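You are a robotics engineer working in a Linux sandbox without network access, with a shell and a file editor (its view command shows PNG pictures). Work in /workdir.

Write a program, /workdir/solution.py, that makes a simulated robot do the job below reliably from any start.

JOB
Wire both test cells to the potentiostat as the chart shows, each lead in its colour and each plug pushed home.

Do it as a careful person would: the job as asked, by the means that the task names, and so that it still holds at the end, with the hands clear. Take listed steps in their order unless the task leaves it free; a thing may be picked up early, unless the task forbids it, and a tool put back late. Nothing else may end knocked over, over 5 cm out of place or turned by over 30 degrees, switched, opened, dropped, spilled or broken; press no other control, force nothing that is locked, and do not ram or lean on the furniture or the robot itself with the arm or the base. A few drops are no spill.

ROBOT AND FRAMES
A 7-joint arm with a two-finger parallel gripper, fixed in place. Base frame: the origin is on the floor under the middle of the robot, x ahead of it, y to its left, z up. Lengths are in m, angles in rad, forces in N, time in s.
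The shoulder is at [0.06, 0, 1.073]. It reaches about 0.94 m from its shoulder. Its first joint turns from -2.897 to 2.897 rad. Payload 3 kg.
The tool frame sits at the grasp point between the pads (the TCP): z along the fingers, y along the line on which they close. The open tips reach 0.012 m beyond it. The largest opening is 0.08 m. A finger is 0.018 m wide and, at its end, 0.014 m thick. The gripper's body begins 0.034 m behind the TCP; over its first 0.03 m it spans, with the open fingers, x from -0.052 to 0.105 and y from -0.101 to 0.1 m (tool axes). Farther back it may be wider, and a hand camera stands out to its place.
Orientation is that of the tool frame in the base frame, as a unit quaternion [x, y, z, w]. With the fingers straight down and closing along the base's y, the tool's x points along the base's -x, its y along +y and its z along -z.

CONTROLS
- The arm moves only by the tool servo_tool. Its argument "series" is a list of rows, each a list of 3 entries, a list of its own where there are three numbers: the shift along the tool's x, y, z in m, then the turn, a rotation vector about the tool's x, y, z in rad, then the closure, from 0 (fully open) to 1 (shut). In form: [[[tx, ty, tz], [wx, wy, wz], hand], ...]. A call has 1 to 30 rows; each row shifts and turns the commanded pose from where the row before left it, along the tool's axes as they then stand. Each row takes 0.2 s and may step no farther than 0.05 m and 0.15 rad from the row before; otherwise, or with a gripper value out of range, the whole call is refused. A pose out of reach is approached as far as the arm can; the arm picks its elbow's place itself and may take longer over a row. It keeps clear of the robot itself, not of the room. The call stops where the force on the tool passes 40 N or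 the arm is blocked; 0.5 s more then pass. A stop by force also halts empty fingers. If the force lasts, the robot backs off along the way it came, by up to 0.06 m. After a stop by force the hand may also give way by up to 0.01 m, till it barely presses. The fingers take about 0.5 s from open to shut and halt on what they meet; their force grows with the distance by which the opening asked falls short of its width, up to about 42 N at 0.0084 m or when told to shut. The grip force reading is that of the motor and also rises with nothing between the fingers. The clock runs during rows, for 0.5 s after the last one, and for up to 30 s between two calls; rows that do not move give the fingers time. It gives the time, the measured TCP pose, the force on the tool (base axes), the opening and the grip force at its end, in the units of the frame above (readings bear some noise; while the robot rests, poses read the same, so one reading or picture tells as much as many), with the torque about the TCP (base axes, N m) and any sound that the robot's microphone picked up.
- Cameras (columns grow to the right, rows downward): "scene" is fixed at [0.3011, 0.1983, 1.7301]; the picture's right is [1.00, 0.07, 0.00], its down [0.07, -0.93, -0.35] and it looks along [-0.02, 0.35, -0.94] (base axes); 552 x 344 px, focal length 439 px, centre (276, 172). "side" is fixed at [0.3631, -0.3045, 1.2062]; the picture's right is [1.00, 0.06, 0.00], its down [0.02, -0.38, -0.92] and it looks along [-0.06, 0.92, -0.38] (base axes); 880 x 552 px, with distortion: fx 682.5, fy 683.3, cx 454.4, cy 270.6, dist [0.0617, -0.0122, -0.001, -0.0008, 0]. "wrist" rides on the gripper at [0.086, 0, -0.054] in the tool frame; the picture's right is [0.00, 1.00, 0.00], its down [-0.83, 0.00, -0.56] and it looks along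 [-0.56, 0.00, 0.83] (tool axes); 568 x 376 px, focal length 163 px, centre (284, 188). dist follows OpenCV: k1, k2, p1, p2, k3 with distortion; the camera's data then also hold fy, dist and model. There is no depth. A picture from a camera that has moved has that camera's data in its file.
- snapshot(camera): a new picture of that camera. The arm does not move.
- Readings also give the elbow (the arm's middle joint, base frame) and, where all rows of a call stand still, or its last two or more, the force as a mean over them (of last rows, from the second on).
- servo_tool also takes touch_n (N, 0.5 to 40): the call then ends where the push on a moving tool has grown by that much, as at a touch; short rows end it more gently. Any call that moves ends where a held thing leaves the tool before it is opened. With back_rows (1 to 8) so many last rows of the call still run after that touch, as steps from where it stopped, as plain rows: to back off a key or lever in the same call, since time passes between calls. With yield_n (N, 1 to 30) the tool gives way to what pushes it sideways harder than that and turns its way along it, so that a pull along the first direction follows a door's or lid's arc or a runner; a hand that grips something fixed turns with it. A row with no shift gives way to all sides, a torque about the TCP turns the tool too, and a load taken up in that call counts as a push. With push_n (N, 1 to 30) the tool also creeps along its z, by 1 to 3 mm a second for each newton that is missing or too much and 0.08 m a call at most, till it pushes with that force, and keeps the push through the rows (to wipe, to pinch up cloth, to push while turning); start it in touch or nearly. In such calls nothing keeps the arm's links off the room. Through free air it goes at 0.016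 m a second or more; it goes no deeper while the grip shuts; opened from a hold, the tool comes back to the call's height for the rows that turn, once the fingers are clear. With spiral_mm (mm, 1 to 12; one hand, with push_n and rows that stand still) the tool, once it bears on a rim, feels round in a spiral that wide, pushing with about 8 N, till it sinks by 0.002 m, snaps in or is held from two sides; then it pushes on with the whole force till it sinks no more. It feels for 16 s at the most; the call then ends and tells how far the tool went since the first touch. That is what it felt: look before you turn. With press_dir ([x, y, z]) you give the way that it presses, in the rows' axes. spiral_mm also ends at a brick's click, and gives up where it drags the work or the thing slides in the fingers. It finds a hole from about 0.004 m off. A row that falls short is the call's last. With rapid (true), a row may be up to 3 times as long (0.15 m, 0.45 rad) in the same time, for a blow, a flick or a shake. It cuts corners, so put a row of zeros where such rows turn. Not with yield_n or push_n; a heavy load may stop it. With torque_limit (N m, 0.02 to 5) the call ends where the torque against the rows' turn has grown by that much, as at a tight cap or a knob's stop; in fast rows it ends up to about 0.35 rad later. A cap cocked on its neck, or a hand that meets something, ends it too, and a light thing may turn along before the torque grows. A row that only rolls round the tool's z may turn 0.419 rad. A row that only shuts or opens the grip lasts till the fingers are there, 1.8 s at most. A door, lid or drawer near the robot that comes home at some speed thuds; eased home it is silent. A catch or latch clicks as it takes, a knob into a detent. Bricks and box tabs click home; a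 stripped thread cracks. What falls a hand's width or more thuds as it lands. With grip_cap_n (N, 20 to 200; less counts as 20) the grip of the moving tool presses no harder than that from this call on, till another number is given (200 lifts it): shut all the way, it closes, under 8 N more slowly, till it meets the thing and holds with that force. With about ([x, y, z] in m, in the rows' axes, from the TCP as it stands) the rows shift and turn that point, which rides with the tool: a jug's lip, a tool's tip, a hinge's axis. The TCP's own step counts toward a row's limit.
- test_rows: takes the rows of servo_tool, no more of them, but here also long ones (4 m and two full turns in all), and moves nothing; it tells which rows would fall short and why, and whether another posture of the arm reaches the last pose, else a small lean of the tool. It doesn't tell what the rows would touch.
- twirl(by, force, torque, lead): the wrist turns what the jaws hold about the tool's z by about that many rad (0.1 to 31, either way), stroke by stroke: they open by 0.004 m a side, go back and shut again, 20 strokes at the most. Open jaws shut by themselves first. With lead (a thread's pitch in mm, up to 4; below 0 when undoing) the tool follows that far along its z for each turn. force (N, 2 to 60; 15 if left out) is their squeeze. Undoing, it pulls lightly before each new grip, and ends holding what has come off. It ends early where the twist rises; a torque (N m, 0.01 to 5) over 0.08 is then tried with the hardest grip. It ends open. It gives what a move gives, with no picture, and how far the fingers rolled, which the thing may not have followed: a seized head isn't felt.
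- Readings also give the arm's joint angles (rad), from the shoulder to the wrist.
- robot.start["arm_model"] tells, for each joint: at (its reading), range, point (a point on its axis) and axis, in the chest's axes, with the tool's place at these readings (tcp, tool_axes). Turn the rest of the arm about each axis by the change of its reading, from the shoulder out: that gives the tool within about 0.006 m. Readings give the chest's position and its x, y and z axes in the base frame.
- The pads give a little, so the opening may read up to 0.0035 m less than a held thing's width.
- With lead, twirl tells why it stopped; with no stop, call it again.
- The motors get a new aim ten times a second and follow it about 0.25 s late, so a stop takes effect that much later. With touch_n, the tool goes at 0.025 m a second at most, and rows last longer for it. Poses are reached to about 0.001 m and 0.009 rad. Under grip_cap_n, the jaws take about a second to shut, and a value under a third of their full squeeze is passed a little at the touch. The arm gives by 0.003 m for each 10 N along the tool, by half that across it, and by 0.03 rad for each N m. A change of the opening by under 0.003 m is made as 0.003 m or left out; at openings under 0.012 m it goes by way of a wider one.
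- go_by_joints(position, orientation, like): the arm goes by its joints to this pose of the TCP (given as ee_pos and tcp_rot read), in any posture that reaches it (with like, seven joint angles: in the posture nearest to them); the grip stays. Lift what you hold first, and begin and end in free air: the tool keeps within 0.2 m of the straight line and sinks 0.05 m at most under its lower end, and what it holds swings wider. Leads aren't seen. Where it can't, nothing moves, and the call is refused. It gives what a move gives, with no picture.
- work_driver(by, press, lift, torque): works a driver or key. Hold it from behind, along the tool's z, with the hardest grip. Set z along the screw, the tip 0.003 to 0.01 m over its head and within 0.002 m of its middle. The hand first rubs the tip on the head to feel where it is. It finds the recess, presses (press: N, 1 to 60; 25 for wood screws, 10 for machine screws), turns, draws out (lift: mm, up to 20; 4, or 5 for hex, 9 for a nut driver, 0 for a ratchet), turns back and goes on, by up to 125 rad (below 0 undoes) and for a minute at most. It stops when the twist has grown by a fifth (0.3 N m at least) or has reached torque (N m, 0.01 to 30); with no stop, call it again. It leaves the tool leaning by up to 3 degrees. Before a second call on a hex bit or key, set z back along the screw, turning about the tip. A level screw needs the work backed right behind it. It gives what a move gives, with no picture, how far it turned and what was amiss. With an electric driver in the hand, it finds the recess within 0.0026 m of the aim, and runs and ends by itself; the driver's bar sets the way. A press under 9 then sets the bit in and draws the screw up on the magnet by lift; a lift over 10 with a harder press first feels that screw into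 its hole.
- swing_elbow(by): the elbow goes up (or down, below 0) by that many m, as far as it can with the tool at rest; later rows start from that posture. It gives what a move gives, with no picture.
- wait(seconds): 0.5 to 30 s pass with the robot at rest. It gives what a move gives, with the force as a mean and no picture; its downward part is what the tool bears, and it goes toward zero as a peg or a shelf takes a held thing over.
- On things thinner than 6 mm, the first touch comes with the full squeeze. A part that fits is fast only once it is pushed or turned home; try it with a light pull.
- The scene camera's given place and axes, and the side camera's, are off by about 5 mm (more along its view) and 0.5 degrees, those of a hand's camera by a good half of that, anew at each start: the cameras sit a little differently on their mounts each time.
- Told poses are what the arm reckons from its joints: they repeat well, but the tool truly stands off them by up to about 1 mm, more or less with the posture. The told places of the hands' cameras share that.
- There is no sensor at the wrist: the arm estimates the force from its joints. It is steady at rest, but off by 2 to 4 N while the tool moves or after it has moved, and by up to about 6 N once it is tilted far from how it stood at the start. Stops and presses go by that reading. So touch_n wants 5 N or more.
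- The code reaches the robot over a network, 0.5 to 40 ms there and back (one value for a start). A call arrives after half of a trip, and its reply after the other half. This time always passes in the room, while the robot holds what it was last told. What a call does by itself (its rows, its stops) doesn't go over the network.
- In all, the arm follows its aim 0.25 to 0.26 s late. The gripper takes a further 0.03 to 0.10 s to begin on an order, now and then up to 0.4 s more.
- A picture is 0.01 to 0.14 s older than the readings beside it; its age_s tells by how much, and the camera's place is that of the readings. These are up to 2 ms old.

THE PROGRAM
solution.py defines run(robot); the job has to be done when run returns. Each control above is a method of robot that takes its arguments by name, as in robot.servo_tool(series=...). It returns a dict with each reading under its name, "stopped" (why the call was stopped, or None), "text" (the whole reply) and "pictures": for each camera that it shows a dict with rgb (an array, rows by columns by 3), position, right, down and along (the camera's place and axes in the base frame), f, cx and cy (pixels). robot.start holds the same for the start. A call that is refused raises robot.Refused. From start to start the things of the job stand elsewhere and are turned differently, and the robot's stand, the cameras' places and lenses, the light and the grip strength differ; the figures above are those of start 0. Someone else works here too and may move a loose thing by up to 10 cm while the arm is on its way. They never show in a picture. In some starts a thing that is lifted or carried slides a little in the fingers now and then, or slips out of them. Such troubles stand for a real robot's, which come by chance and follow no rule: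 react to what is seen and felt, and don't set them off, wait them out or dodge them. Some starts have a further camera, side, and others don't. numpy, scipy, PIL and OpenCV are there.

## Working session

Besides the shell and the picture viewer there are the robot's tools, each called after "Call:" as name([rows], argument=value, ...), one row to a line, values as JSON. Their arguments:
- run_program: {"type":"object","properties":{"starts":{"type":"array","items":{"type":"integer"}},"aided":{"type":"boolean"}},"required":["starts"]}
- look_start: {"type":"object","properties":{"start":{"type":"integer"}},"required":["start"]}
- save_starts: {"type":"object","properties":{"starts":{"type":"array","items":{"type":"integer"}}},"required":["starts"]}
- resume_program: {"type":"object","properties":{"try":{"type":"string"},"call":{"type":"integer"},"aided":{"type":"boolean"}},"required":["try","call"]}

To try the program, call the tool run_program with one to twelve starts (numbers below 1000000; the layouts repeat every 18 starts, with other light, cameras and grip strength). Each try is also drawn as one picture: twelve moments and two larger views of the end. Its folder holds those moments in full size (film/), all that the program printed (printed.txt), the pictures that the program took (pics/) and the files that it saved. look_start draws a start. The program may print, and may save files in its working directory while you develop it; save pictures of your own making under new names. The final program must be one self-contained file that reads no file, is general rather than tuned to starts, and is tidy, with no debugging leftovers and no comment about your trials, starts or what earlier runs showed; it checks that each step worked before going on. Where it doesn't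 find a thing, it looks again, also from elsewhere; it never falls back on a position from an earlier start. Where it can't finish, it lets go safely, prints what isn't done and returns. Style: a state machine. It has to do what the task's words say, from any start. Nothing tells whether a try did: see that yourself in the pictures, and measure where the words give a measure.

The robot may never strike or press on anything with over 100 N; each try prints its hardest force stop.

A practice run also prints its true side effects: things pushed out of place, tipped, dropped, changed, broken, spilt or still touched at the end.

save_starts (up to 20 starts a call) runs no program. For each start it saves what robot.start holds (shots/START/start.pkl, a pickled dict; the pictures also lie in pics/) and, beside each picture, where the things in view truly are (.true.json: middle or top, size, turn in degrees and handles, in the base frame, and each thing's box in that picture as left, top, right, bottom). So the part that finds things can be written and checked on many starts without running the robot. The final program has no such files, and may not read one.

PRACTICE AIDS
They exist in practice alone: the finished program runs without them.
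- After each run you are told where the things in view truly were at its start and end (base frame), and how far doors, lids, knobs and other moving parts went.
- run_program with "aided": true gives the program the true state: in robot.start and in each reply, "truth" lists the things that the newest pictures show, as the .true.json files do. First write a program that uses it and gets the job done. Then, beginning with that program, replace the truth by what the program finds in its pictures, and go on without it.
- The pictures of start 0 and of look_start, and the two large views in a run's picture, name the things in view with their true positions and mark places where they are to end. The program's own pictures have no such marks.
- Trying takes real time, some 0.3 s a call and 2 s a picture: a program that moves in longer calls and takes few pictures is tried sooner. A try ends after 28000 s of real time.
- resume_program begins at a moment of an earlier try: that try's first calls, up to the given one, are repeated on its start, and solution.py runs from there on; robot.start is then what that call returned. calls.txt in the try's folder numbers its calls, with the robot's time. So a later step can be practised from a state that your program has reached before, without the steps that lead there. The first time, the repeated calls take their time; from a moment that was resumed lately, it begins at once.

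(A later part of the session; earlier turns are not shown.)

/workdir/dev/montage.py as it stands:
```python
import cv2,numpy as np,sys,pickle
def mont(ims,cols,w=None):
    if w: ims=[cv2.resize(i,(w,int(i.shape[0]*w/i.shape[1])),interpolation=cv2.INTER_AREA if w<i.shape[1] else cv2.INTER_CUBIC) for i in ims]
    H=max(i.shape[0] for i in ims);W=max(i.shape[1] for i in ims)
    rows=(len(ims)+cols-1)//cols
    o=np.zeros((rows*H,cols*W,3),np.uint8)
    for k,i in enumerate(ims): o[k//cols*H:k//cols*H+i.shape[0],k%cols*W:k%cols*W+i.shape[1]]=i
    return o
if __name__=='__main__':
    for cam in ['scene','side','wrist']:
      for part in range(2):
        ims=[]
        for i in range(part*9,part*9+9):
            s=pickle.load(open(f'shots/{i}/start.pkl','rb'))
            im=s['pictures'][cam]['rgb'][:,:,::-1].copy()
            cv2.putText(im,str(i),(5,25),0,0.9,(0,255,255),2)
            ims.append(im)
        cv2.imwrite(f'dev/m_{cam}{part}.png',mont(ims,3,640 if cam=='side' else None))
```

View /workdir/dev/a.png

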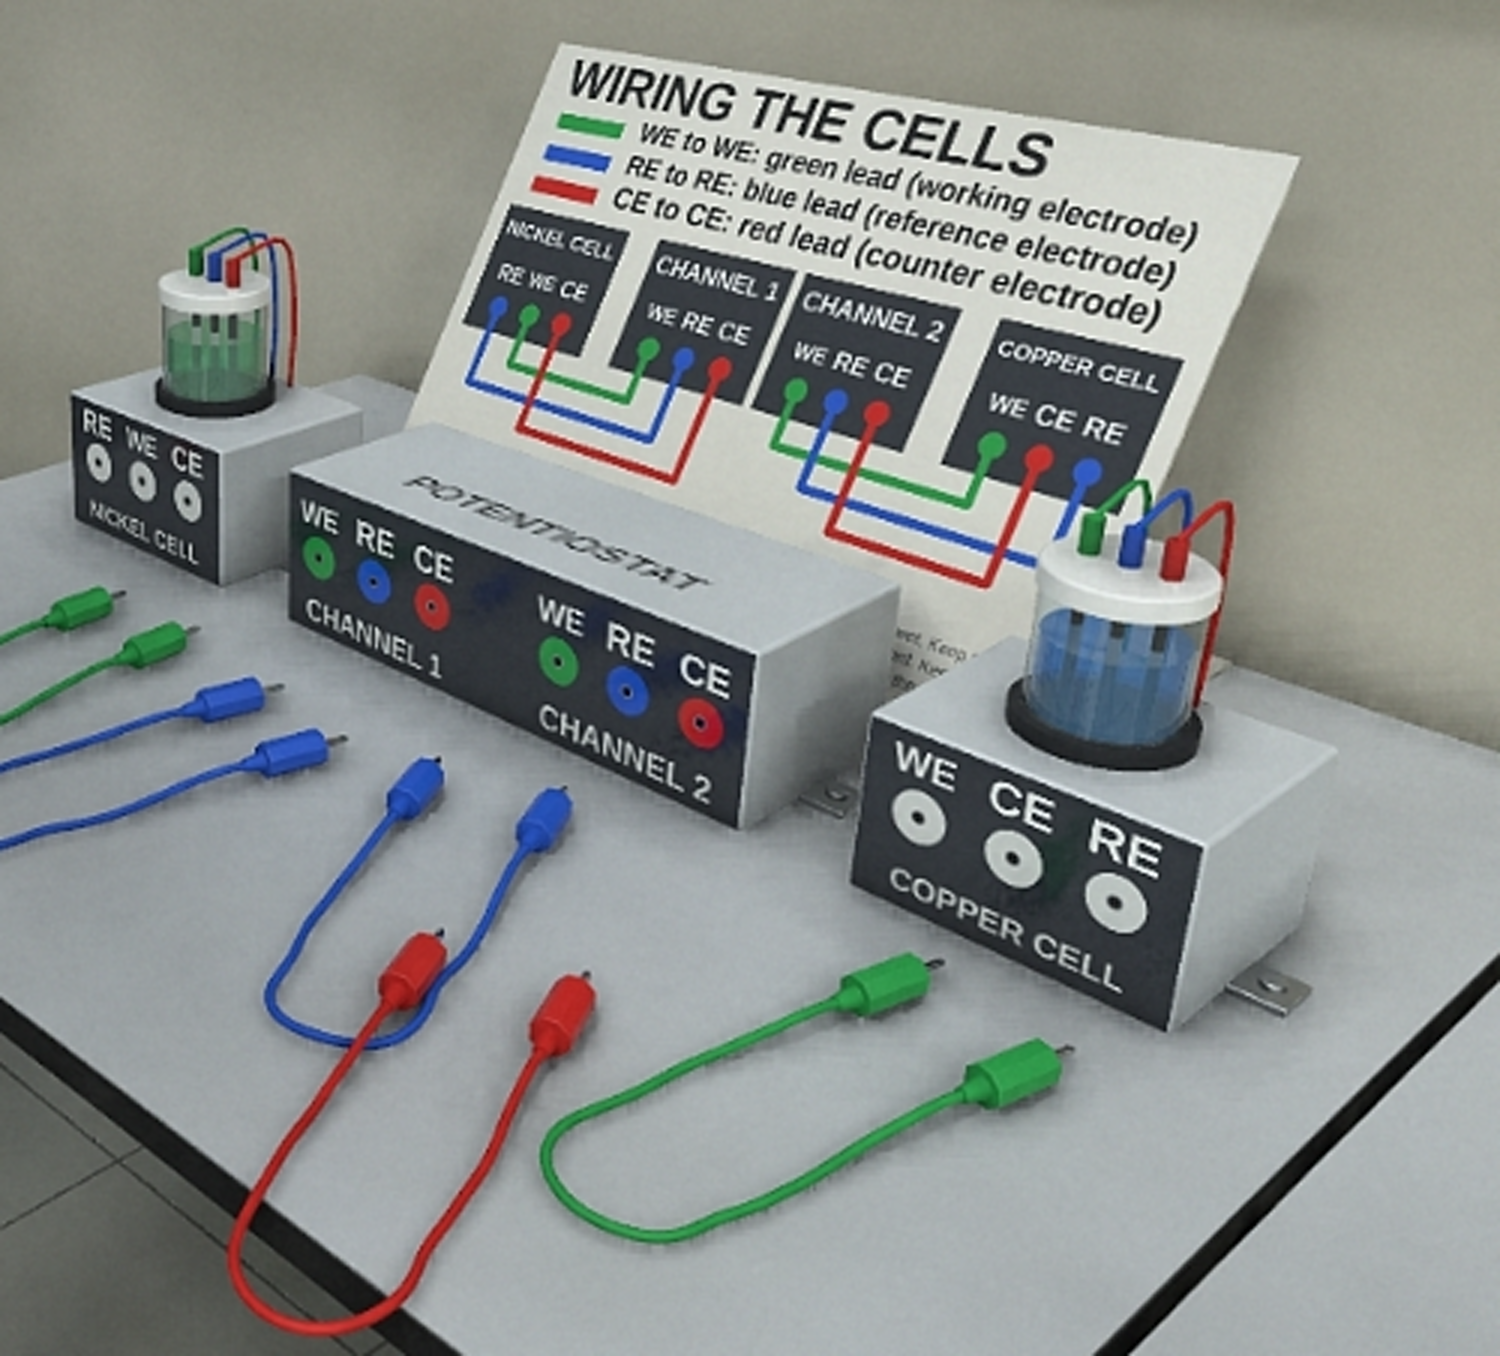

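View /workdir/dev/b.png

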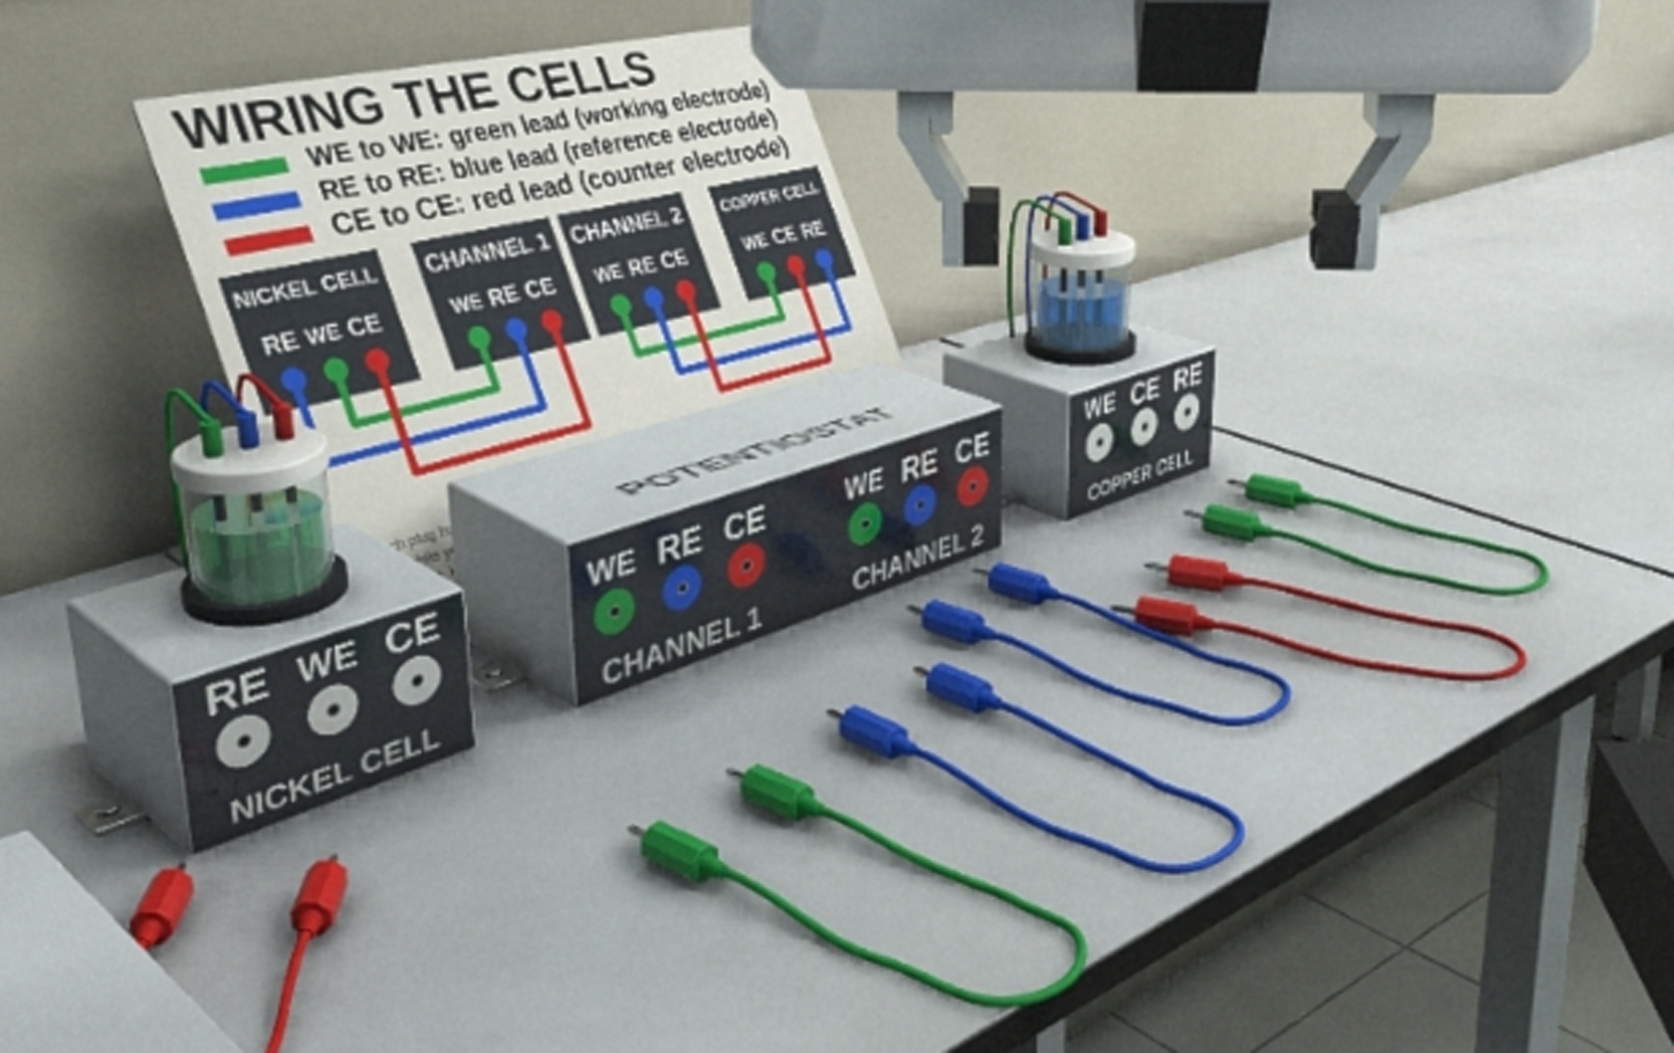

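```bash
cd /workdir; cat > dev/geo.py <<'E'
import numpy as np,cv2,pickle
def ray(p,uv):
    K=np.array([[p['f'],0,p['cx']],[0,p.get('fy',p['f']),p['cy']],[0,0,1]])
    d=np.array(p.get('dist',np.zeros(5)),float)
    n=cv2.undistortPoints(np.array(uv,float).reshape(-1,1,2),K,d).reshape(-1,2)
    R=np.array([p['right'],p['down'],p['along']]).T
    return (R@np.c_[n,np.ones(len(n))].T).T
def onz(p,uv,z):
    r=ray(p,uv);o=np.array(p['position'])
    return o+r*((z-o[2])/r[:,2])[:,None]
def onplane(p,uv,p0,n):
    r=ray(p,uv);o=np.array(p['position'])
    return o+r*(((p0-o)@n)/(r@n))[:,None]
E
python3 - <<'E'
import sys;sys.path.insert(0,'/workdir/dev')
from geo import *
np.set_printoptions(precision=4,suppress=True)
s=pickle.load(open('/workdir/shots/0/start.pkl','rb'));p=s['pictures']['side']
f=lambda L:np.array(L)/3+[380,100]
for name,bot,pts in [('pot',[(290,618),(741,829)],[(318,557),(373,582),(432,607),(558,662),(627,691),(701,722),(290,472),(757,653)]),('cu',[(851,882),(1171,1031)],[(918,817),(1013,858),(1115,902),(873,715),(1203,842)]),('ni',[(77,519),(221,585)],[(99,463),(142,481),(187,501),(72,390),(218,446)])]:
    b=onz(p,f(bot),0.735);u=b[1]-b[0];print(name,b,np.linalg.norm(u),np.degrees(np.arctan2(u[1],u[0])))
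    u/=np.linalg.norm(u);n=np.array([-u[1],u[0],0])
    q=onplane(p,f(pts),b[0],n);print(q, (q-b[0])@u)
print(onz(p,f([(900,587),(1336,750),(362,412)]),0.805))
E
```

```text
pot [[0.3348 0.6923 0.735 ]
 [0.5394 0.4895 0.735 ]] 0.2880260877337413 -44.74642574875362
[[0.3494 0.6778 0.7775]
 [0.378  0.6495 0.7768]
 [0.4071 0.6207 0.777 ]
 [0.464  0.5642 0.7767]
 [0.4925 0.536  0.7771]
 [0.5213 0.5075 0.7775]
 [0.3338 0.6934 0.8187]
 [0.5384 0.4906 0.8201]] [ 0.0206  0.0609  0.1017  0.1819  0.2221  0.2625 -0.0015  0.2866]
cu [[0.5779 0.45   0.735 ]
 [0.6731 0.3566 0.735 ]] 0.13338680910806153 -44.4545275152794
[[0.5957 0.4325 0.7774]
 [0.6245 0.4043 0.7773]
 [0.6532 0.3761 0.7772]
 [0.5779 0.45   0.8136]
 [0.6716 0.3581 0.8149]] [ 0.025   0.0653  0.1055 -0.      0.1313]
ni [[0.2025 0.8227 0.735 ]
 [0.295  0.7327 0.735 ]] 0.12905598706540244 -44.22744419370017
[[0.2187 0.807  0.7774]
 [0.2467 0.7797 0.7775]
 [0.2747 0.7525 0.7769]
 [0.2017 0.8235 0.8163]
 [0.2933 0.7344 0.8169]] [ 0.0226  0.0616  0.1007 -0.0011  0.1267]
[[0.6242 0.5972 0.805 ]
 [0.7569 0.4498 0.805 ]
 [0.3714 0.8279 0.805 ]]
```

```bash
cd /workdir; cat > dev/base.py <<'E'
import numpy as np, cv2, pickle, os, time
from scipy.spatial.transform import Rotation as Rot
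np.set_printoptions(precision=4,suppress=True,linewidth=160)
UP=np.array([0,0,1.])
class Arm:
    def __init__(s,robot):
        s.r=robot; s.last=robot.start; s.grip=1-robot.start['finger_gap']/0.08; s.grip=max(0,s.grip); s.log=[]
    @property
    def p(s): return np.array(s.last['ee_pos'])
    @property
    def R(s): return Rot.from_quat(s.last['tcp_rot']).as_matrix()
    def rows(s,p,R,step=0.04,astep=0.13,p0=None,R0=None):
        p0=s.p if p0 is None else p0;R0=s.R if R0 is None else R0
        rv=Rot.from_matrix(R0.T@R).as_rotvec()
        n=int(max(1,np.ceil(np.linalg.norm(p-p0)/step),np.ceil(np.linalg.norm(rv)/astep)))
        out=[];Rk=R0
        for k in range(n):
            out.append([(Rk.T@(p-p0)/n).tolist(),(rv/n).tolist(),float(s.grip)])
            Rk=Rk@Rot.from_rotvec(rv/n).as_matrix()
        return out
    def servo(s,rows,**kw):
        for i in range(0,len(rows),30):
            t=time.time()
            s.last=s.r.servo_tool(series=rows[i:i+30],**kw)
            s.show('servo %.1fs'%(time.time()-t))
            if s.last['stopped']: break
        return s.last
    def show(s,tag):
        l=s.last
        print(tag,'t',l['time_s'],'p',l['ee_pos'],'q',l['tcp_rot'],'F',l['ft_force'],'T',l['wrist_torque'],'gap',l['finger_gap'],l['grasp_force'],'stop',l['stopped'],list(l.get('pictures',{})))
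    def move(s,p,R=None,step=0.04,**kw):
        R=s.R if R is None else R
        return s.servo(s.rows(np.array(p),R,step),**kw)
    def jaw(s,w,n=1):
        s.grip=float(np.clip(1-w/0.08,0,1))
        return s.servo([[[0,0,0],[0,0,0],s.grip]]*n)
    def snap(s,cam,tag=''):
        r=s.r.snapshot(camera=cam)
        s.log.append((tag,cam,r)); return r
    def save(s,name='log.pkl'): pickle.dump(s.log,open(name,'wb'))
def toolR(fwd,tilt):
    f=np.array([fwd[0],fwd[1],0.]);f/=np.linalg.norm(f)
    z=f*np.sin(tilt)-UP*np.cos(tilt);x=-f*np.cos(tilt)-UP*np.sin(tilt)
    return np.array([x,np.cross(z,x),z]).T
E
cat > dev/e1.py <<'E'
def run(robot):
    print(os.getcwd(),os.path.exists('/workdir/dev'))
    a=Arm(robot)
    u=np.array([np.cos(np.radians(-44.6)),np.sin(np.radians(-44.6)),0]);n=np.cross(UP,u)
    o=np.array([0.4355,0.5925,0.735])
    P=lambda x,y,z:o+x*u+y*n+z*UP
    a.move(P(0,-0.2,0.28),toolR(n,0));print(a.last['text']); r=a.snap('wrist','a');print(r['text'],r.keys(),{k:v for k,v in r['pictures']['wrist'].items() if k!='rgb'})
    a.move(P(0,-0.1,0.2),toolR(n,0));a.snap('wrist','b')
    a.move(P(0,-0.08,0.1),toolR(n,0.3));a.snap('wrist','c');a.snap('side','c')
    a.move(P(0,-0.08,0.2),toolR(n,0.3))
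    a.move(P(0.0,0.06,0.17),toolR(n,0.3));a.snap('wrist','d');a.snap('side','d')
    a.move(P(0,-0.08,0.2),toolR(n,0.3))
    a.move(P(0.25,-0.08,0.12),toolR(n,0.3));a.snap('wrist','e');a.snap('side','e')
    a.move(P(0.25,-0.15,0.2),toolR(n,0.))
    a.move(P(-0.25,-0.15,0.2),toolR(n,0.));a.snap('wrist','f');print(a.last['text'])
    a.move(P(-0.25,-0.08,0.12),toolR(n,0.3));a.snap('wrist','g');a.snap('side','g');print(a.last['text'])
    a.save()
E
cat dev/base.py dev/e1.py > solution.py
```

```text
(no output)
```

Call:
run_program(starts=[0], aided=true)

```text
start 0: the program ran to its end; ended at 21 s after 21 calls; force stops 0; side effects: none; picture: runs/002_start0/film.png
truly, at the start (base frame, m): green lead middle [0.17, 0.591, 0.739]; green plug middle [0.222, 0.69, 0.743], turned -44.0 degrees; green plug middle [0.266, 0.648, 0.743], turned -44.0 degrees; blue lead middle [0.232, 0.507, 0.739]; blue plug middle [0.308, 0.59, 0.743], turned -58.0 degrees; blue plug middle [0.34, 0.539, 0.743], turned -58.0 degrees; red lead middle [0.015, 0.69, 0.739]; red plug middle [0.091, 0.773, 0.743], turned -58.0 degrees; red plug middle [0.123, 0.722, 0.743], turned -58.0 degrees; green lead middle [0.495, 0.292, 0.739]; green plug middle [0.57, 0.375, 0.743], turned -58.0 degrees; green plug middle [0.602, 0.324, 0.743], turned -58.0 degrees; blue lead middle [0.38, 0.4, 0.739]; blue plug middle [0.395, 0.511, 0.743], turned -23.0 degrees; blue plug middle [0.45, 0.488, 0.743], turned -23.0 degrees; red lead middle [0.374, 0.261, 0.739]
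truly, at the end (base frame, m): green lead middle [0.17, 0.591, 0.739]; green plug middle [0.222, 0.69, 0.743], turned -44.0 degrees; green plug middle [0.266, 0.648, 0.743], turned -44.0 degrees; blue lead middle [0.232, 0.507, 0.739]; blue plug middle [0.308, 0.59, 0.743], turned -58.0 degrees; blue plug middle [0.34, 0.539, 0.743], turned -58.0 degrees; red lead middle [0.015, 0.69, 0.739]; red plug middle [0.091, 0.773, 0.743], turned -58.0 degrees; red plug middle [0.123, 0.722, 0.743], turned -58.0 degrees; green lead middle [0.495, 0.292, 0.739]; green plug middle [0.57, 0.375, 0.743], turned -58.0 degrees; green plug middle [0.602, 0.324, 0.743], turned -58.0 degrees; blue lead middle [0.38, 0.4, 0.739]; blue plug middle [0.395, 0.511, 0.743], turned -23.0 degrees; blue plug middle [0.45, 0.488, 0.743], turned -23.0 degrees; red lead middle [0.374, 0.261, 0.739]
, [0.0, 0.0, 1.0]]
taken dict_keys(['stopped', 'text', 'taken', 'truth', 'pictures']) {'position': array([0.2347, 0.3892, 1.0697]), 'right': array([-0.7129,  0.7012,  0.001 ]), 'down': array([0.5818, 0.5907, 0.5592]), 'along': array([ 0.3915,  0.3993, -0.829 ]), 'f': 162.9, 'cx': 284.0, 'cy': 188.0, 'age_s': 0.122}
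servo 1.7s t 4.9 p [0.3664, 0.5219, 0.9362] q [-0.387, 0.922, 0.001, 0.002] F [-0.4, -0.3, 1.2] T [-0.06, -0.11, -0.02] gap 0.0802 0.0 stop None []
servo 1.6s t 6.8 p [0.3803, 0.5354, 0.8339] q [-0.38, 0.913, 0.057, 0.138] F [0.1, -0.3, 1.8] T [0.05, -0.01, -0.07] gap 0.0802 0.0 stop None []
servo 1.1s t 8.2 p [0.3788, 0.5351, 0.9351] q [-0.381, 0.913, 0.057, 0.138] F [-0.8, -0.4, -0.3] T [0.08, -0.2, 0.11] gap 0.0802 0.1 stop None []
servo 1.7s t 10.4 p [0.4763, 0.6366, 0.9064] q [-0.383, 0.912, 0.06, 0.138] F [-0.5, -0.5, -1.1] T [0.29, 0.02, -0.11] gap 0.0802 0.0 stop None []
servo 1.2s t 11.8 p [0.3793, 0.535, 0.9345] q [-0.382, 0.912, 0.058, 0.141] F [1.1, -0.5, 0.8] T [0.21, 0.3, -0.1] gap 0.0802 0.0 stop None []
servo 2.2s t 13.9 p [0.5576, 0.359, 0.8552] q [-0.381, 0.913, 0.057, 0.136] F [0.5, -0.4, 0.1] T [0.1, 0.26, -0.21] gap 0.0802 0.0 stop None []
servo 1.5s t 15.9 p [0.5086, 0.3109, 0.9346] q [-0.386, 0.922, -0.002, 0.001] F [1.2, 1.1, -0.6] T [-0.05, 0.17, -0.09] gap 0.0802 0.0 stop None []
servo 2.4s t 19.0 p [0.152, 0.661, 0.9365] q [-0.384, 0.923, 0.0, -0.002] F [1.6, -1.2, 0.8] T [0.07, -0.07, -0.15] gap 0.0802 0.1 stop None []
time_s: 19.0
ee_pos: [0.152, 0.661, 0.9365]
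tcp_rot: [-0.384, 0.923, 0.0, -0.002]
ft_force: [1.6, -1.2, 0.8]
wrist_torque: [0.07, -0.07, -0.15]
finger_gap: 0.0802
grasp_force: 0.1
joint angles: [1.269, 0.508, 0.187, 1.719, -0.11, 0.925, 0.71]
elbow: [0.1119, 0.2189, 1.3099]
joints allow a turn about the tool's z of: [1.571, -4.712]
chest position: [-0.0, 0.0001, 1.073]
chest axes: [[1.0, 0.0, 0.0], [0.0, 1.0, 0.0], [0.0, 0.0, 1.0]]
servo 1.1s t 20.4 p [0.2016, 0.711, 0.8547] q [-0.382, 0.912, 0.059, 0.138] F [1.2, -1.2, -0.3] T [0.18, 0.05, -0.05] gap 0.0802 0.1 stop None []
time_s: 20.4
ee_pos: [0.2016, 0.711, 0.8547]
tcp_rot: [-0.382, 0.912, 0.059, 0.138]
ft_force: [1.2, -1.2, -0.3]
wrist_torque: [0.18, 0.05, -0.05]
finger_gap: 0.0802
grasp_force: 0.1
joint angles: [1.367, 0.71, 0.021, 1.677, -0.358, 0.529, 0.876]
elbow: [0.113, 0.2631, 1.259]
joints allow a turn about the tool's z of: [1.92, -4.887]
chest position: [-0.0, 0.0001, 1.073]
chest axes: [[1.0, 0.0, 0.0], [0.0, 1.0, 0.0], [0.0, 0.0, 1.0]]
```

```bash
cd /workdir; ls -R runs/002_start0 | head -60; head -c 1500 runs/002_start0/printed.txt; cat runs/002_start0/calls.txt | head; python3 - <<'E'
import sys;sys.path.insert(0,'dev')
from montage import *
import glob
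f=glob.glob('runs/002_start0/**/log.pkl',recursive=True);print(f)
L=pickle.load(open(f[0],'rb'))
ims=[r['pictures'][c]['rgb'][:,:,::-1] for t,c,r in L if c=='wrist']
cv2.imwrite('dev/a.png',mont(ims[:6],2,900))
ims=[r['pictures'][c]['rgb'][:,:,::-1] for t,c,r in L if c=='side']
cv2.imwrite('dev/b.png',mont(ims,2))
E
```

```text
runs/002_start0:
calls.txt
film
film.png
log.pkl
pics
printed.txt
solution.py

runs/002_start0/film:
00_0s.png
01_0s.png
02_7s.png
03_7s.png
04_7s.png
05_12s.png
06_12s.png
07_19s.png
08_19s.png
09_19s.png
10_21s.png
11_21s.png

runs/002_start0/pics:
000_scene.json
000_scene.png
000_side.json
000_side.png
000_wrist.json
000_wrist.png
002_wrist.json
002_wrist.png
004_wrist.json
004_wrist.png
007_wrist.json
007_wrist.png
008_side.json
008_side.png
011_wrist.json
011_wrist.png
012_side.json
012_side.png
016_wrist.json
016_wrist.png
017_side.json
017_side.png
021_wrist.json
021_wrist.png
023_wrist.json
023_wrist.png
024_side.json
024_side.png
/workdir/runs/002_start0 True
servo 2.2s t 2.7 p [0.2944, 0.45, 1.015] q [-0.386, 0.923, -0.001, -0.002] F [-0.6, 0.6, 1.4] T [-0.05, -0.02, -0.03] gap 0.0802 0.0 stop None []
time_s: 2.7
ee_pos: [0.2944, 0.45, 1.015]
tcp_rot: [-0.386, 0.923, -0.001, -0.002]
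ft_force: [-0.6, 0.6, 1.4]
wrist_torque: [-0.05, -0.02, -0.03]
finger_gap: 0.0802
grasp_force: 0.0
joint angles: [1.1, -0.051, -0.009, 2.283, 0.0, 0.915, 0.297]
elbow: [0.091, 0.059, 1.3932]
joints allow a turn about the tool's z of: [1.745, -3.84]
chest position: [-0.0, 0.0001, 1.073]
chest axes: [[1.0, 0.0, 0.0], [0.0, 1.0, 0.0], [0.0, 0.0, 1.0]]
taken dict_keys(['stopped', 'text', 'taken', 'truth', 'pictures']) {'position': array([0.2347, 0.3892, 1.0697]), 'right': array([-0.7129,  0.7012,  0.001 ]), 'down': array([0.5818, 0.5907, 0.5592]), 'along': array([ 0.3915,  0.3993, -0.829 ]), 'f': 162.9, 'cx': 284.0, 'cy': 188.0, 'age_s': 0.122}
servo 1.7s t 4.9 p [0.3664, 0.5219, 0.9362] q [-0.387, 0.922, 0.001, 0.002] F [-0.4, -0.3, 1.2] T [-0.06, -0.11, -0.02] gap 0.0802 0.0 stop None []
servo 1.6s t 6.8 p [0.3803, 0.5354, 0.8339] q [-0.38, 0.913, 0.057, 0.138] F [0.1, -0.3, 1.8] T [0.05, -0.01, -0.07] gap 0.0802 0.0 stop None []
servo 1.1s t 8.2 p [0.3788, 0.5351, 0.9351] q [-0.381, 0.913, 0.057, 0.138] F [-0.8, -0.4, -0.3] T [0.08, -0.2, 0.11] gap 0.0802 0.1 stop None []
servo 1.7s t 10.4 p [0.4763, 0.6366, 0.9064] q [-0.383, 0.912, 0.06, 0.138] F [-0.5, -0.5, -1.1] T [0.29, 0.02, -0.11] gap 0.0802 0.0 stop None []
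servo 1 2.7 s servo_tool
2 2.8 s snapshot
3 4.9 s servo_tool
4 4.9 s snapshot
5 6.8 s servo_tool
6 6.8 s snapshot
7 6.9 s snapshot
8 8.2 s servo_tool
9 10.4 s servo_tool
10 10.4 s snapshot
['runs/002_start0/log.pkl']
```

View /workdir/dev/a.png

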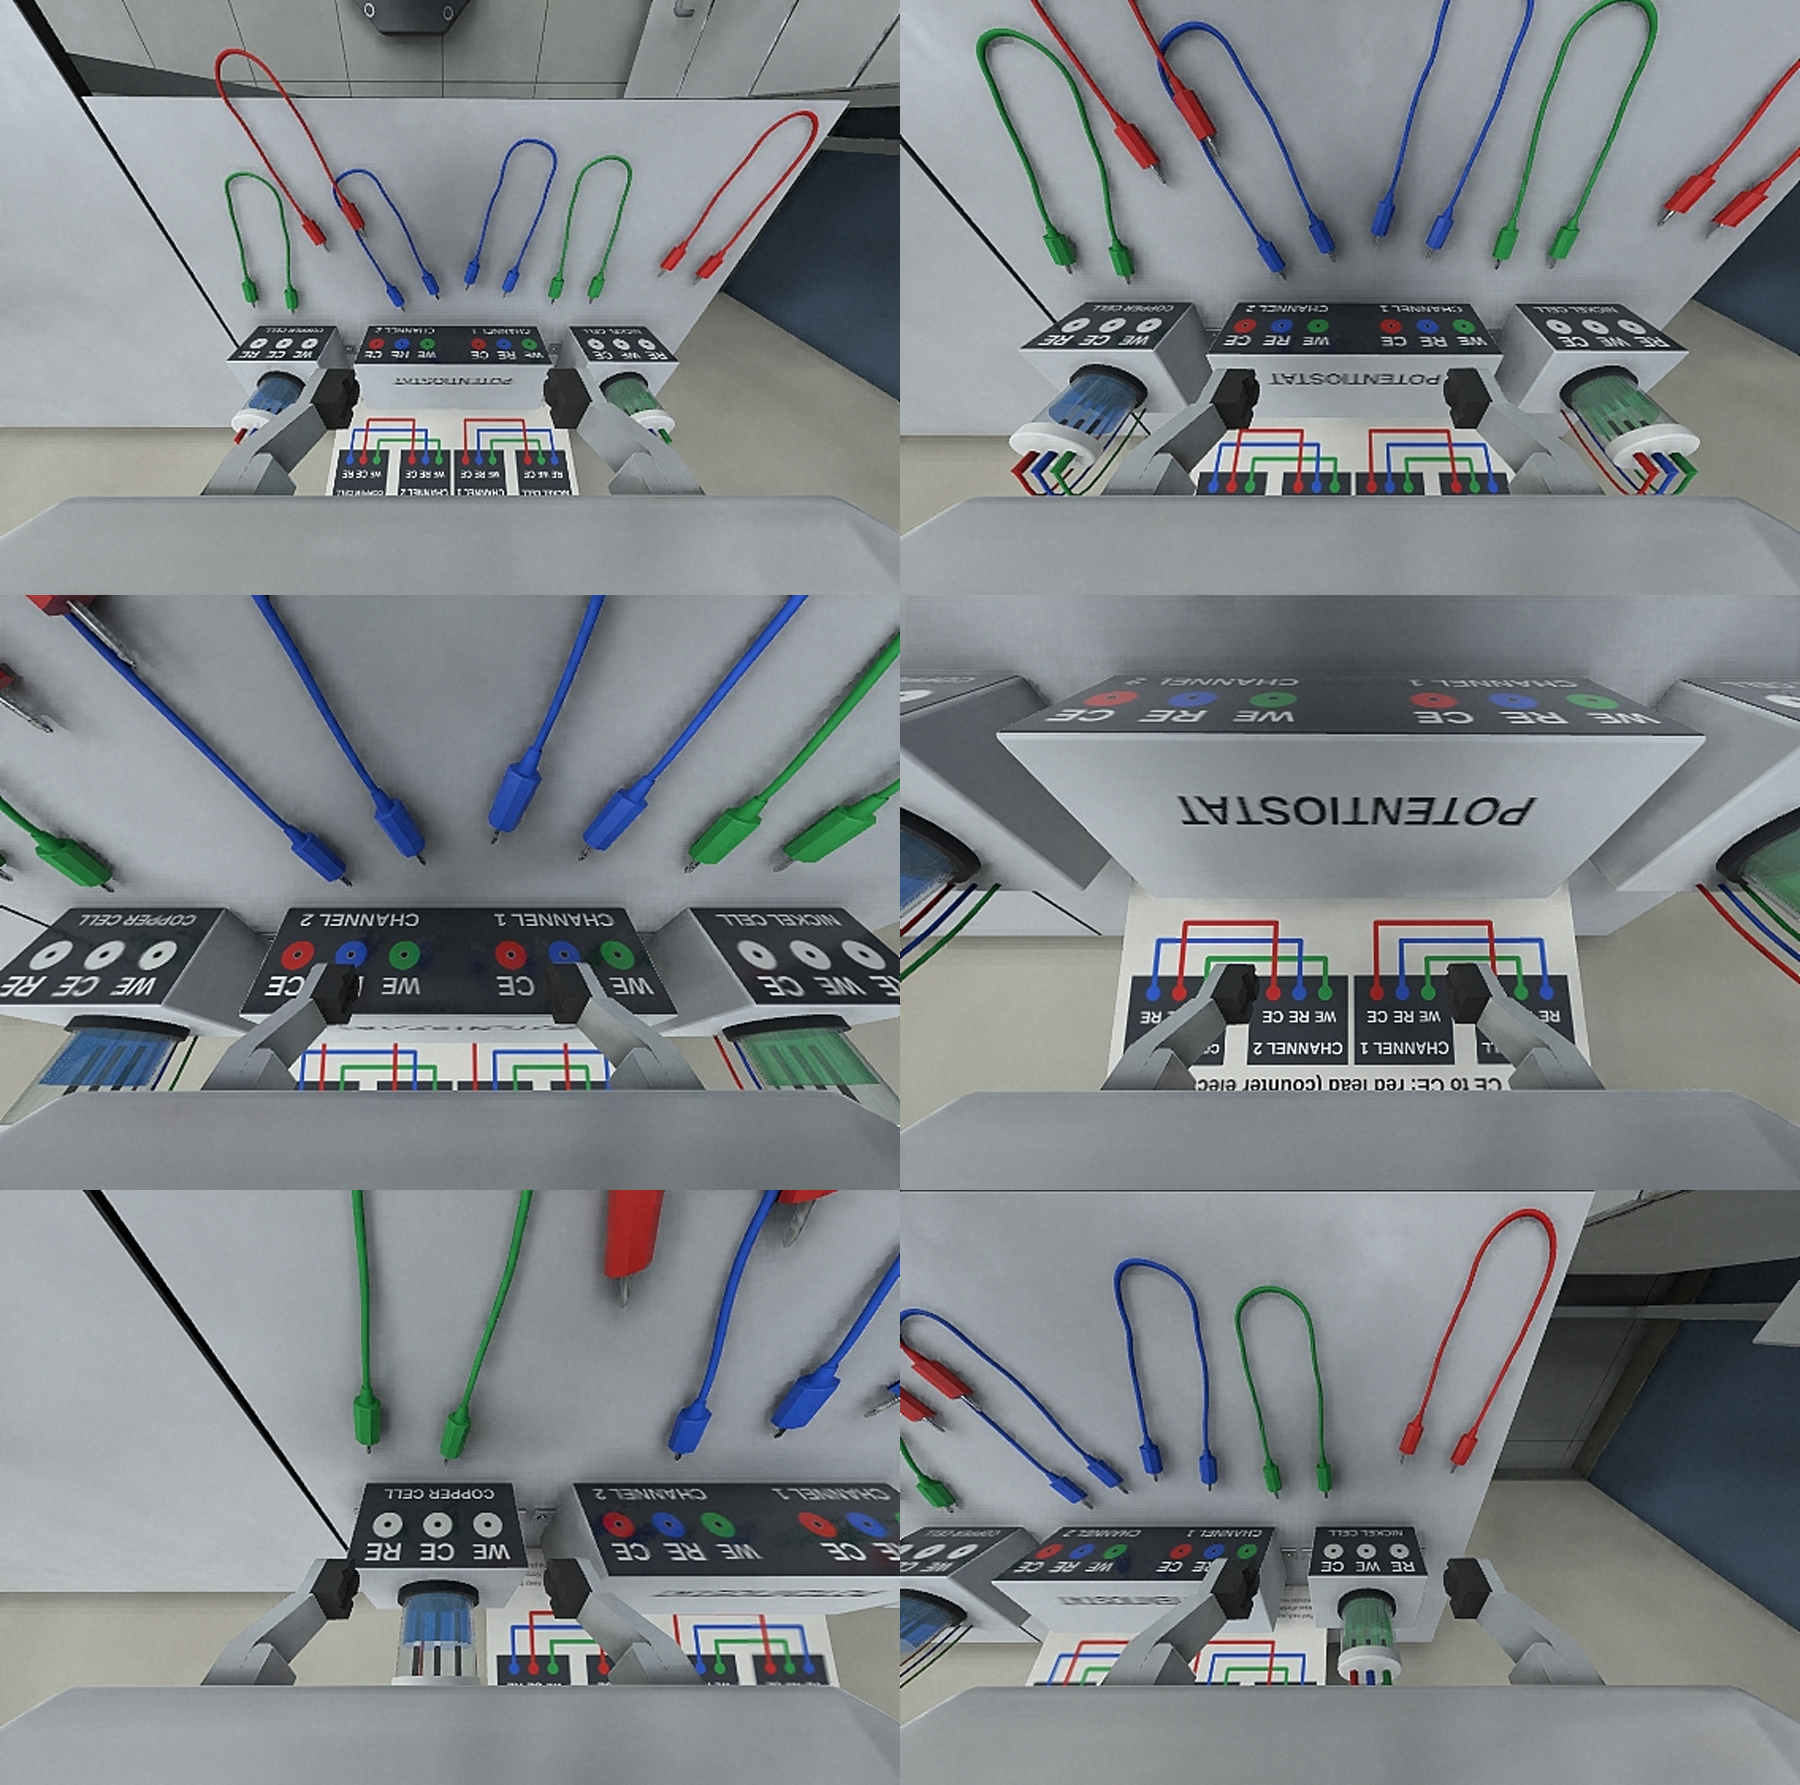

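View /workdir/dev/b.png

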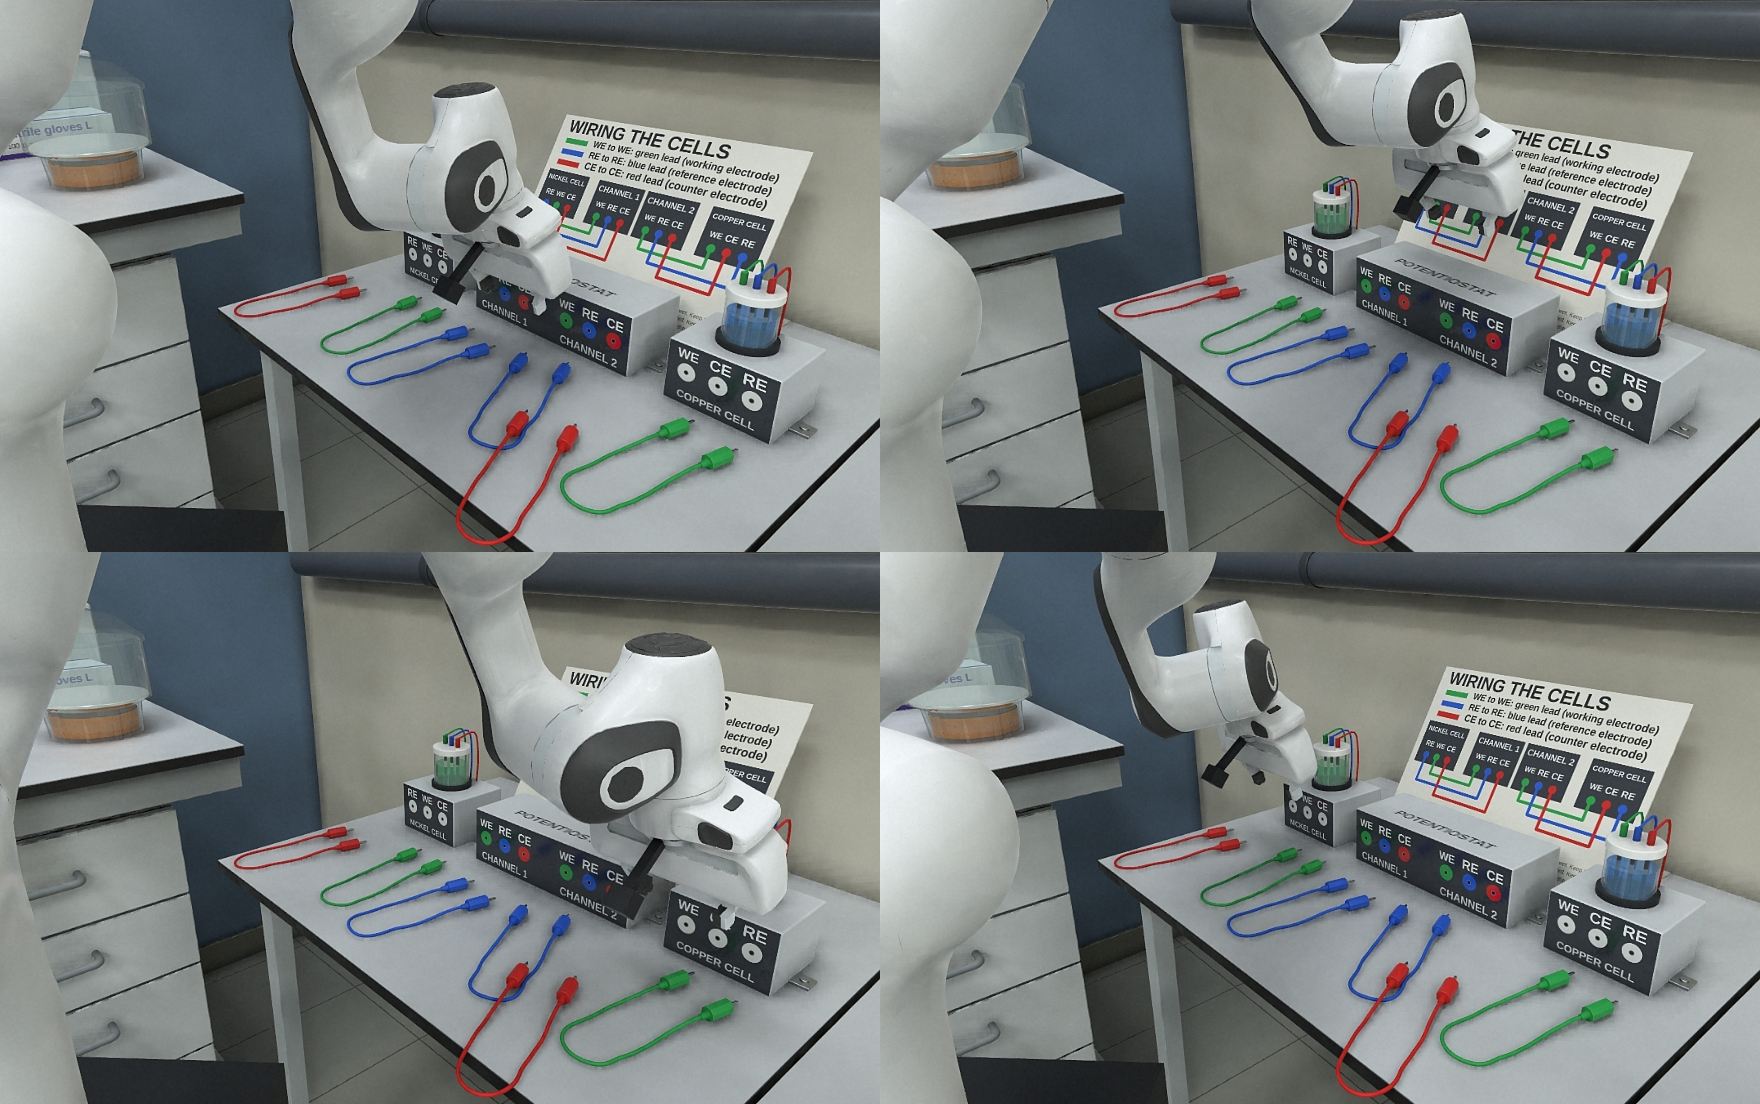

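```bash
cd /workdir; cat > dev/e2.py <<'E'
def run(robot):
    a=Arm(robot)
    u=np.array([np.cos(np.radians(-44.6)),np.sin(np.radians(-44.6)),0]);n=np.cross(UP,u)
    o=np.array([0.4355,0.5925,0.735])
    P=lambda x,y,z:o+x*u+y*n+z*UP
    a.move(P(0,-0.1,0.25),toolR(n,0))
    # look at the fine print
    a.move(P(0,-0.05,0.25),toolR(u,0))
    a.move(P(0.05,0.02,0.2),toolR(u,0)@Rot.from_rotvec([0.5,0,0]).as_matrix());a.snap('wrist','fp');a.snap('side','fp')
    a.move(P(0,-0.05,0.25),toolR(u,0))
    a.move(P(0,-0.05,0.22),toolR(-n,0));
    a.move(P(0,0.03,0.13),toolR(-n,-0.6));a.snap('wrist','fp');a.snap('side','fp')
    a.move(P(0,0.06,0.115),toolR(-n,-0.7));a.snap('wrist','fp');a.snap('side','fp')
    a.move(P(0,-0.05,0.22),toolR(-n,0));
    a.move(P(0,-0.05,0.25),toolR(u,0))
    a.move(P(0,-0.1,0.2),toolR(n,0))
    c=np.array([0.222,0.69,0.743]);d=np.array([np.cos(np.radians(46)),np.sin(np.radians(46)),0])
    th=0.25
    R=toolR(d,th)
    a.jaw(0.036)
    g=c-0.006*d;g[2]=0.735+0.0155
    a.move(g+0.05*UP,R);a.snap('wrist','pre')
    a.move(g+0.02*UP,R);a.snap('wrist','pre')
    a.move(g,R,touch_n=8);a.snap('wrist','pre');a.snap('side','pre')
    a.jaw(0);print(a.last['text']);a.snap('wrist','held')
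    a.move(g+0.06*UP,R);a.snap('wrist','held');r=a.snap('side','held');print(r['truth'])
    R=toolR(n,th)
    a.move(P(-0.265,-0.05,0.0495),R);a.snap('wrist','front');r=a.snap('side','front');print(r['truth'])
    a.move(P(-0.265,-0.015,0.0495),R,touch_n=8);print(a.last['text']);a.snap('wrist','touch');r=a.snap('side','touch');print(r['truth'])
    a.servo([[[0,0,0],[0,0,0],1]]*5,push_n=25,spiral_mm=4,press_dir=(a.R.T@n).tolist());print(a.last['text']);a.snap('wrist','in');r=a.snap('side','in');print(r['truth'])
    a.jaw(0.028)
    a.move(a.p+0.06*UP-0.02*n);a.snap('wrist','out');r=a.snap('side','out');print(r['truth'])
    a.move(P(-0.2,-0.15,0.2),toolR(n,0));a.snap('wrist','out');r=a.snap('side','out');print(r['truth'])
    a.save()
E
cat dev/base.py dev/e2.py > solution.py
```

```text
(no output)
```

Call:
run_program(starts=[0], aided=true)

```text
start 0: the program ran to its end; ended at 41 s after 45 calls; force stops 0; side effects: none; picture: runs/003_start0/film.png
truly, at the start (base frame, m): green lead middle [0.17, 0.591, 0.739]; green plug middle [0.222, 0.69, 0.743], turned -44.0 degrees; green plug middle [0.266, 0.648, 0.743], turned -44.0 degrees; blue lead middle [0.232, 0.507, 0.739]; blue plug middle [0.308, 0.59, 0.743], turned -58.0 degrees; blue plug middle [0.34, 0.539, 0.743], turned -58.0 degrees; red lead middle [0.015, 0.69, 0.739]; red plug middle [0.091, 0.773, 0.743], turned -58.0 degrees; red plug middle [0.123, 0.722, 0.743], turned -58.0 degrees; green lead middle [0.495, 0.292, 0.739]; green plug middle [0.57, 0.375, 0.743], turned -58.0 degrees; green plug middle [0.602, 0.324, 0.743], turned -58.0 degrees; blue lead middle [0.38, 0.4, 0.739]; blue plug middle [0.395, 0.511, 0.743], turned -23.0 degrees; blue plug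 middle [0.45, 0.488, 0.743], turned -23.0 degrees; red lead middle [0.374, 0.261, 0.739]
truly, at the end (base frame, m): green lead middle [0.158, 0.671, 0.75]; green plug middle [0.236, 0.773, 0.78], turned -45.0 degrees; green plug middle [0.27, 0.649, 0.743], turned -72.0 degrees; blue lead middle [0.232, 0.507, 0.739]; blue plug middle [0.308, 0.59, 0.743], turned -58.0 degrees; blue plug middle [0.34, 0.539, 0.743], turned -58.0 degrees; red lead middle [0.015, 0.69, 0.739]; red plug middle [0.091, 0.773, 0.743], turned -58.0 degrees; red plug middle [0.123, 0.722, 0.743], turned -58.0 degrees; green lead middle [0.495, 0.292, 0.739]; green plug middle [0.57, 0.375, 0.743], turned -58.0 degrees; green plug middle [0.602, 0.324, 0.743], turned -58.0 degrees; blue lead middle [0.38, 0.4, 0.739]; blue plug middle [0.395, 0.511, 0.743], turned -23.0 degrees; blue plug middle [0.45, 0.488, 0.743], turned -23.0 degrees; red lead middle [0.374, 0.261, 0.739]
0.0277 0.1 stop None []
[{'name': 'green lead', 'centre': [0.158, 0.671, 0.75], 'corners': [[0.1, 0.677, 0.745], [0.112, 0.628, 0.737], [0.245, 0.641, 0.743], [0.217, 0.754, 0.78]], 'top_z': 0.781}, {'name': 'green plug', 'centre': [0.236, 0.773, 0.78], 'size': [0.016, 0.016, 0.056], 'yaw': -45.0, 'tilt': 90, 'foot_top_z': [0.772, 0.788]}, {'name': 'green plug', 'centre': [0.27, 0.649, 0.743], 'size': [0.016, 0.016, 0.056], 'yaw': -72.0, 'tilt': 90, 'foot_top_z': [0.735, 0.751]}, {'name': 'blue lead', 'centre': [0.232, 0.507, 0.739], 'corners': [[0.168, 0.491, 0.737], [0.194, 0.453, 0.737], [0.318, 0.525, 0.743], [0.286, 0.576, 0.743]], 'top_z': 0.743}, {'name': 'blue plug', 'centre': [0.308, 0.59, 0.743], 'size': [0.016, 0.016, 0.056], 'yaw': -58.0, 'tilt': 90, 'foot_top_z': [0.735, 0.751]}, {'name': 'blue plug',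 'centre': [0.34, 0.539, 0.743], 'size': [0.016, 0.016, 0.056], 'yaw': -58.0, 'tilt': 90, 'foot_top_z': [0.735, 0.751]}, {'name': 'red lead', 'centre': [0.015, 0.69, 0.739], 'corners': [[-0.049, 0.669, 0.737], [-0.027, 0.638, 0.737], [0.101, 0.708, 0.743], [0.069, 0.759, 0.743]], 'top_z': 0.743}, {'name': 'red plug', 'centre': [0.091, 0.773, 0.743], 'size': [0.016, 0.016, 0.056], 'yaw': -58.0, 'tilt': 90, 'foot_top_z': [0.735, 0.751]}, {'name': 'red plug', 'centre': [0.123, 0.722, 0.743], 'size': [0.016, 0.016, 0.056], 'yaw': -58.0, 'tilt': 90, 'foot_top_z': [0.735, 0.751]}, {'name': 'green lead', 'centre': [0.495, 0.292, 0.739], 'corners': [[0.434, 0.28, 0.737], [0.462, 0.238, 0.737], [0.58, 0.31, 0.743], [0.548, 0.361, 0.743]], 'top_z': 0.743}, {'name': 'green plug', 'centre': [0.57, 0.375, 0.743], 'size': [0.016, 0.016, 0.056], 'yaw': -58.0, 'tilt': 90, 'foot_top_z': [0.735, 0.751]}, {'name': 'green plug', 'centre': [0.602, 0.324, 0.743], 'size': [0.016, 0.016, 0.056], 'yaw': -58.0, 'tilt': 90, 'foot_top_z': [0.735, 0.751]}, {'name': 'blue lead', 'centre': [0.38, 0.4, 0.739], 'corners': [[0.385, 0.487, 0.743], [0.337, 0.35, 0.737], [0.38, 0.333, 0.737], [0.44, 0.464, 0.743]], 'top_z': 0.743}, {'name': 'blue plug', 'centre': [0.395, 0.511, 0.743], 'size': [0.016, 0.016, 0.056], 'yaw': -23.0, 'tilt': 90, 'foot_top_z': [0.735, 0.751]}, {'name': 'blue plug', 'centre': [0.45, 0.488, 0.743], 'size': [0.016, 0.016, 0.056], 'yaw': -23.0, 'tilt': 90, 'foot_top_z': [0.735, 0.751]}, {'name': 'red lead', 'centre': [0.374, 0.261, 0.739], 'corners': [[0.38, 0.348, 0.743], [0.331, 0.213, 0.736], [0.368, 0.194, 0.737], [0.435, 0.324, 0.743]], 'top_z': 0.743}]
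```

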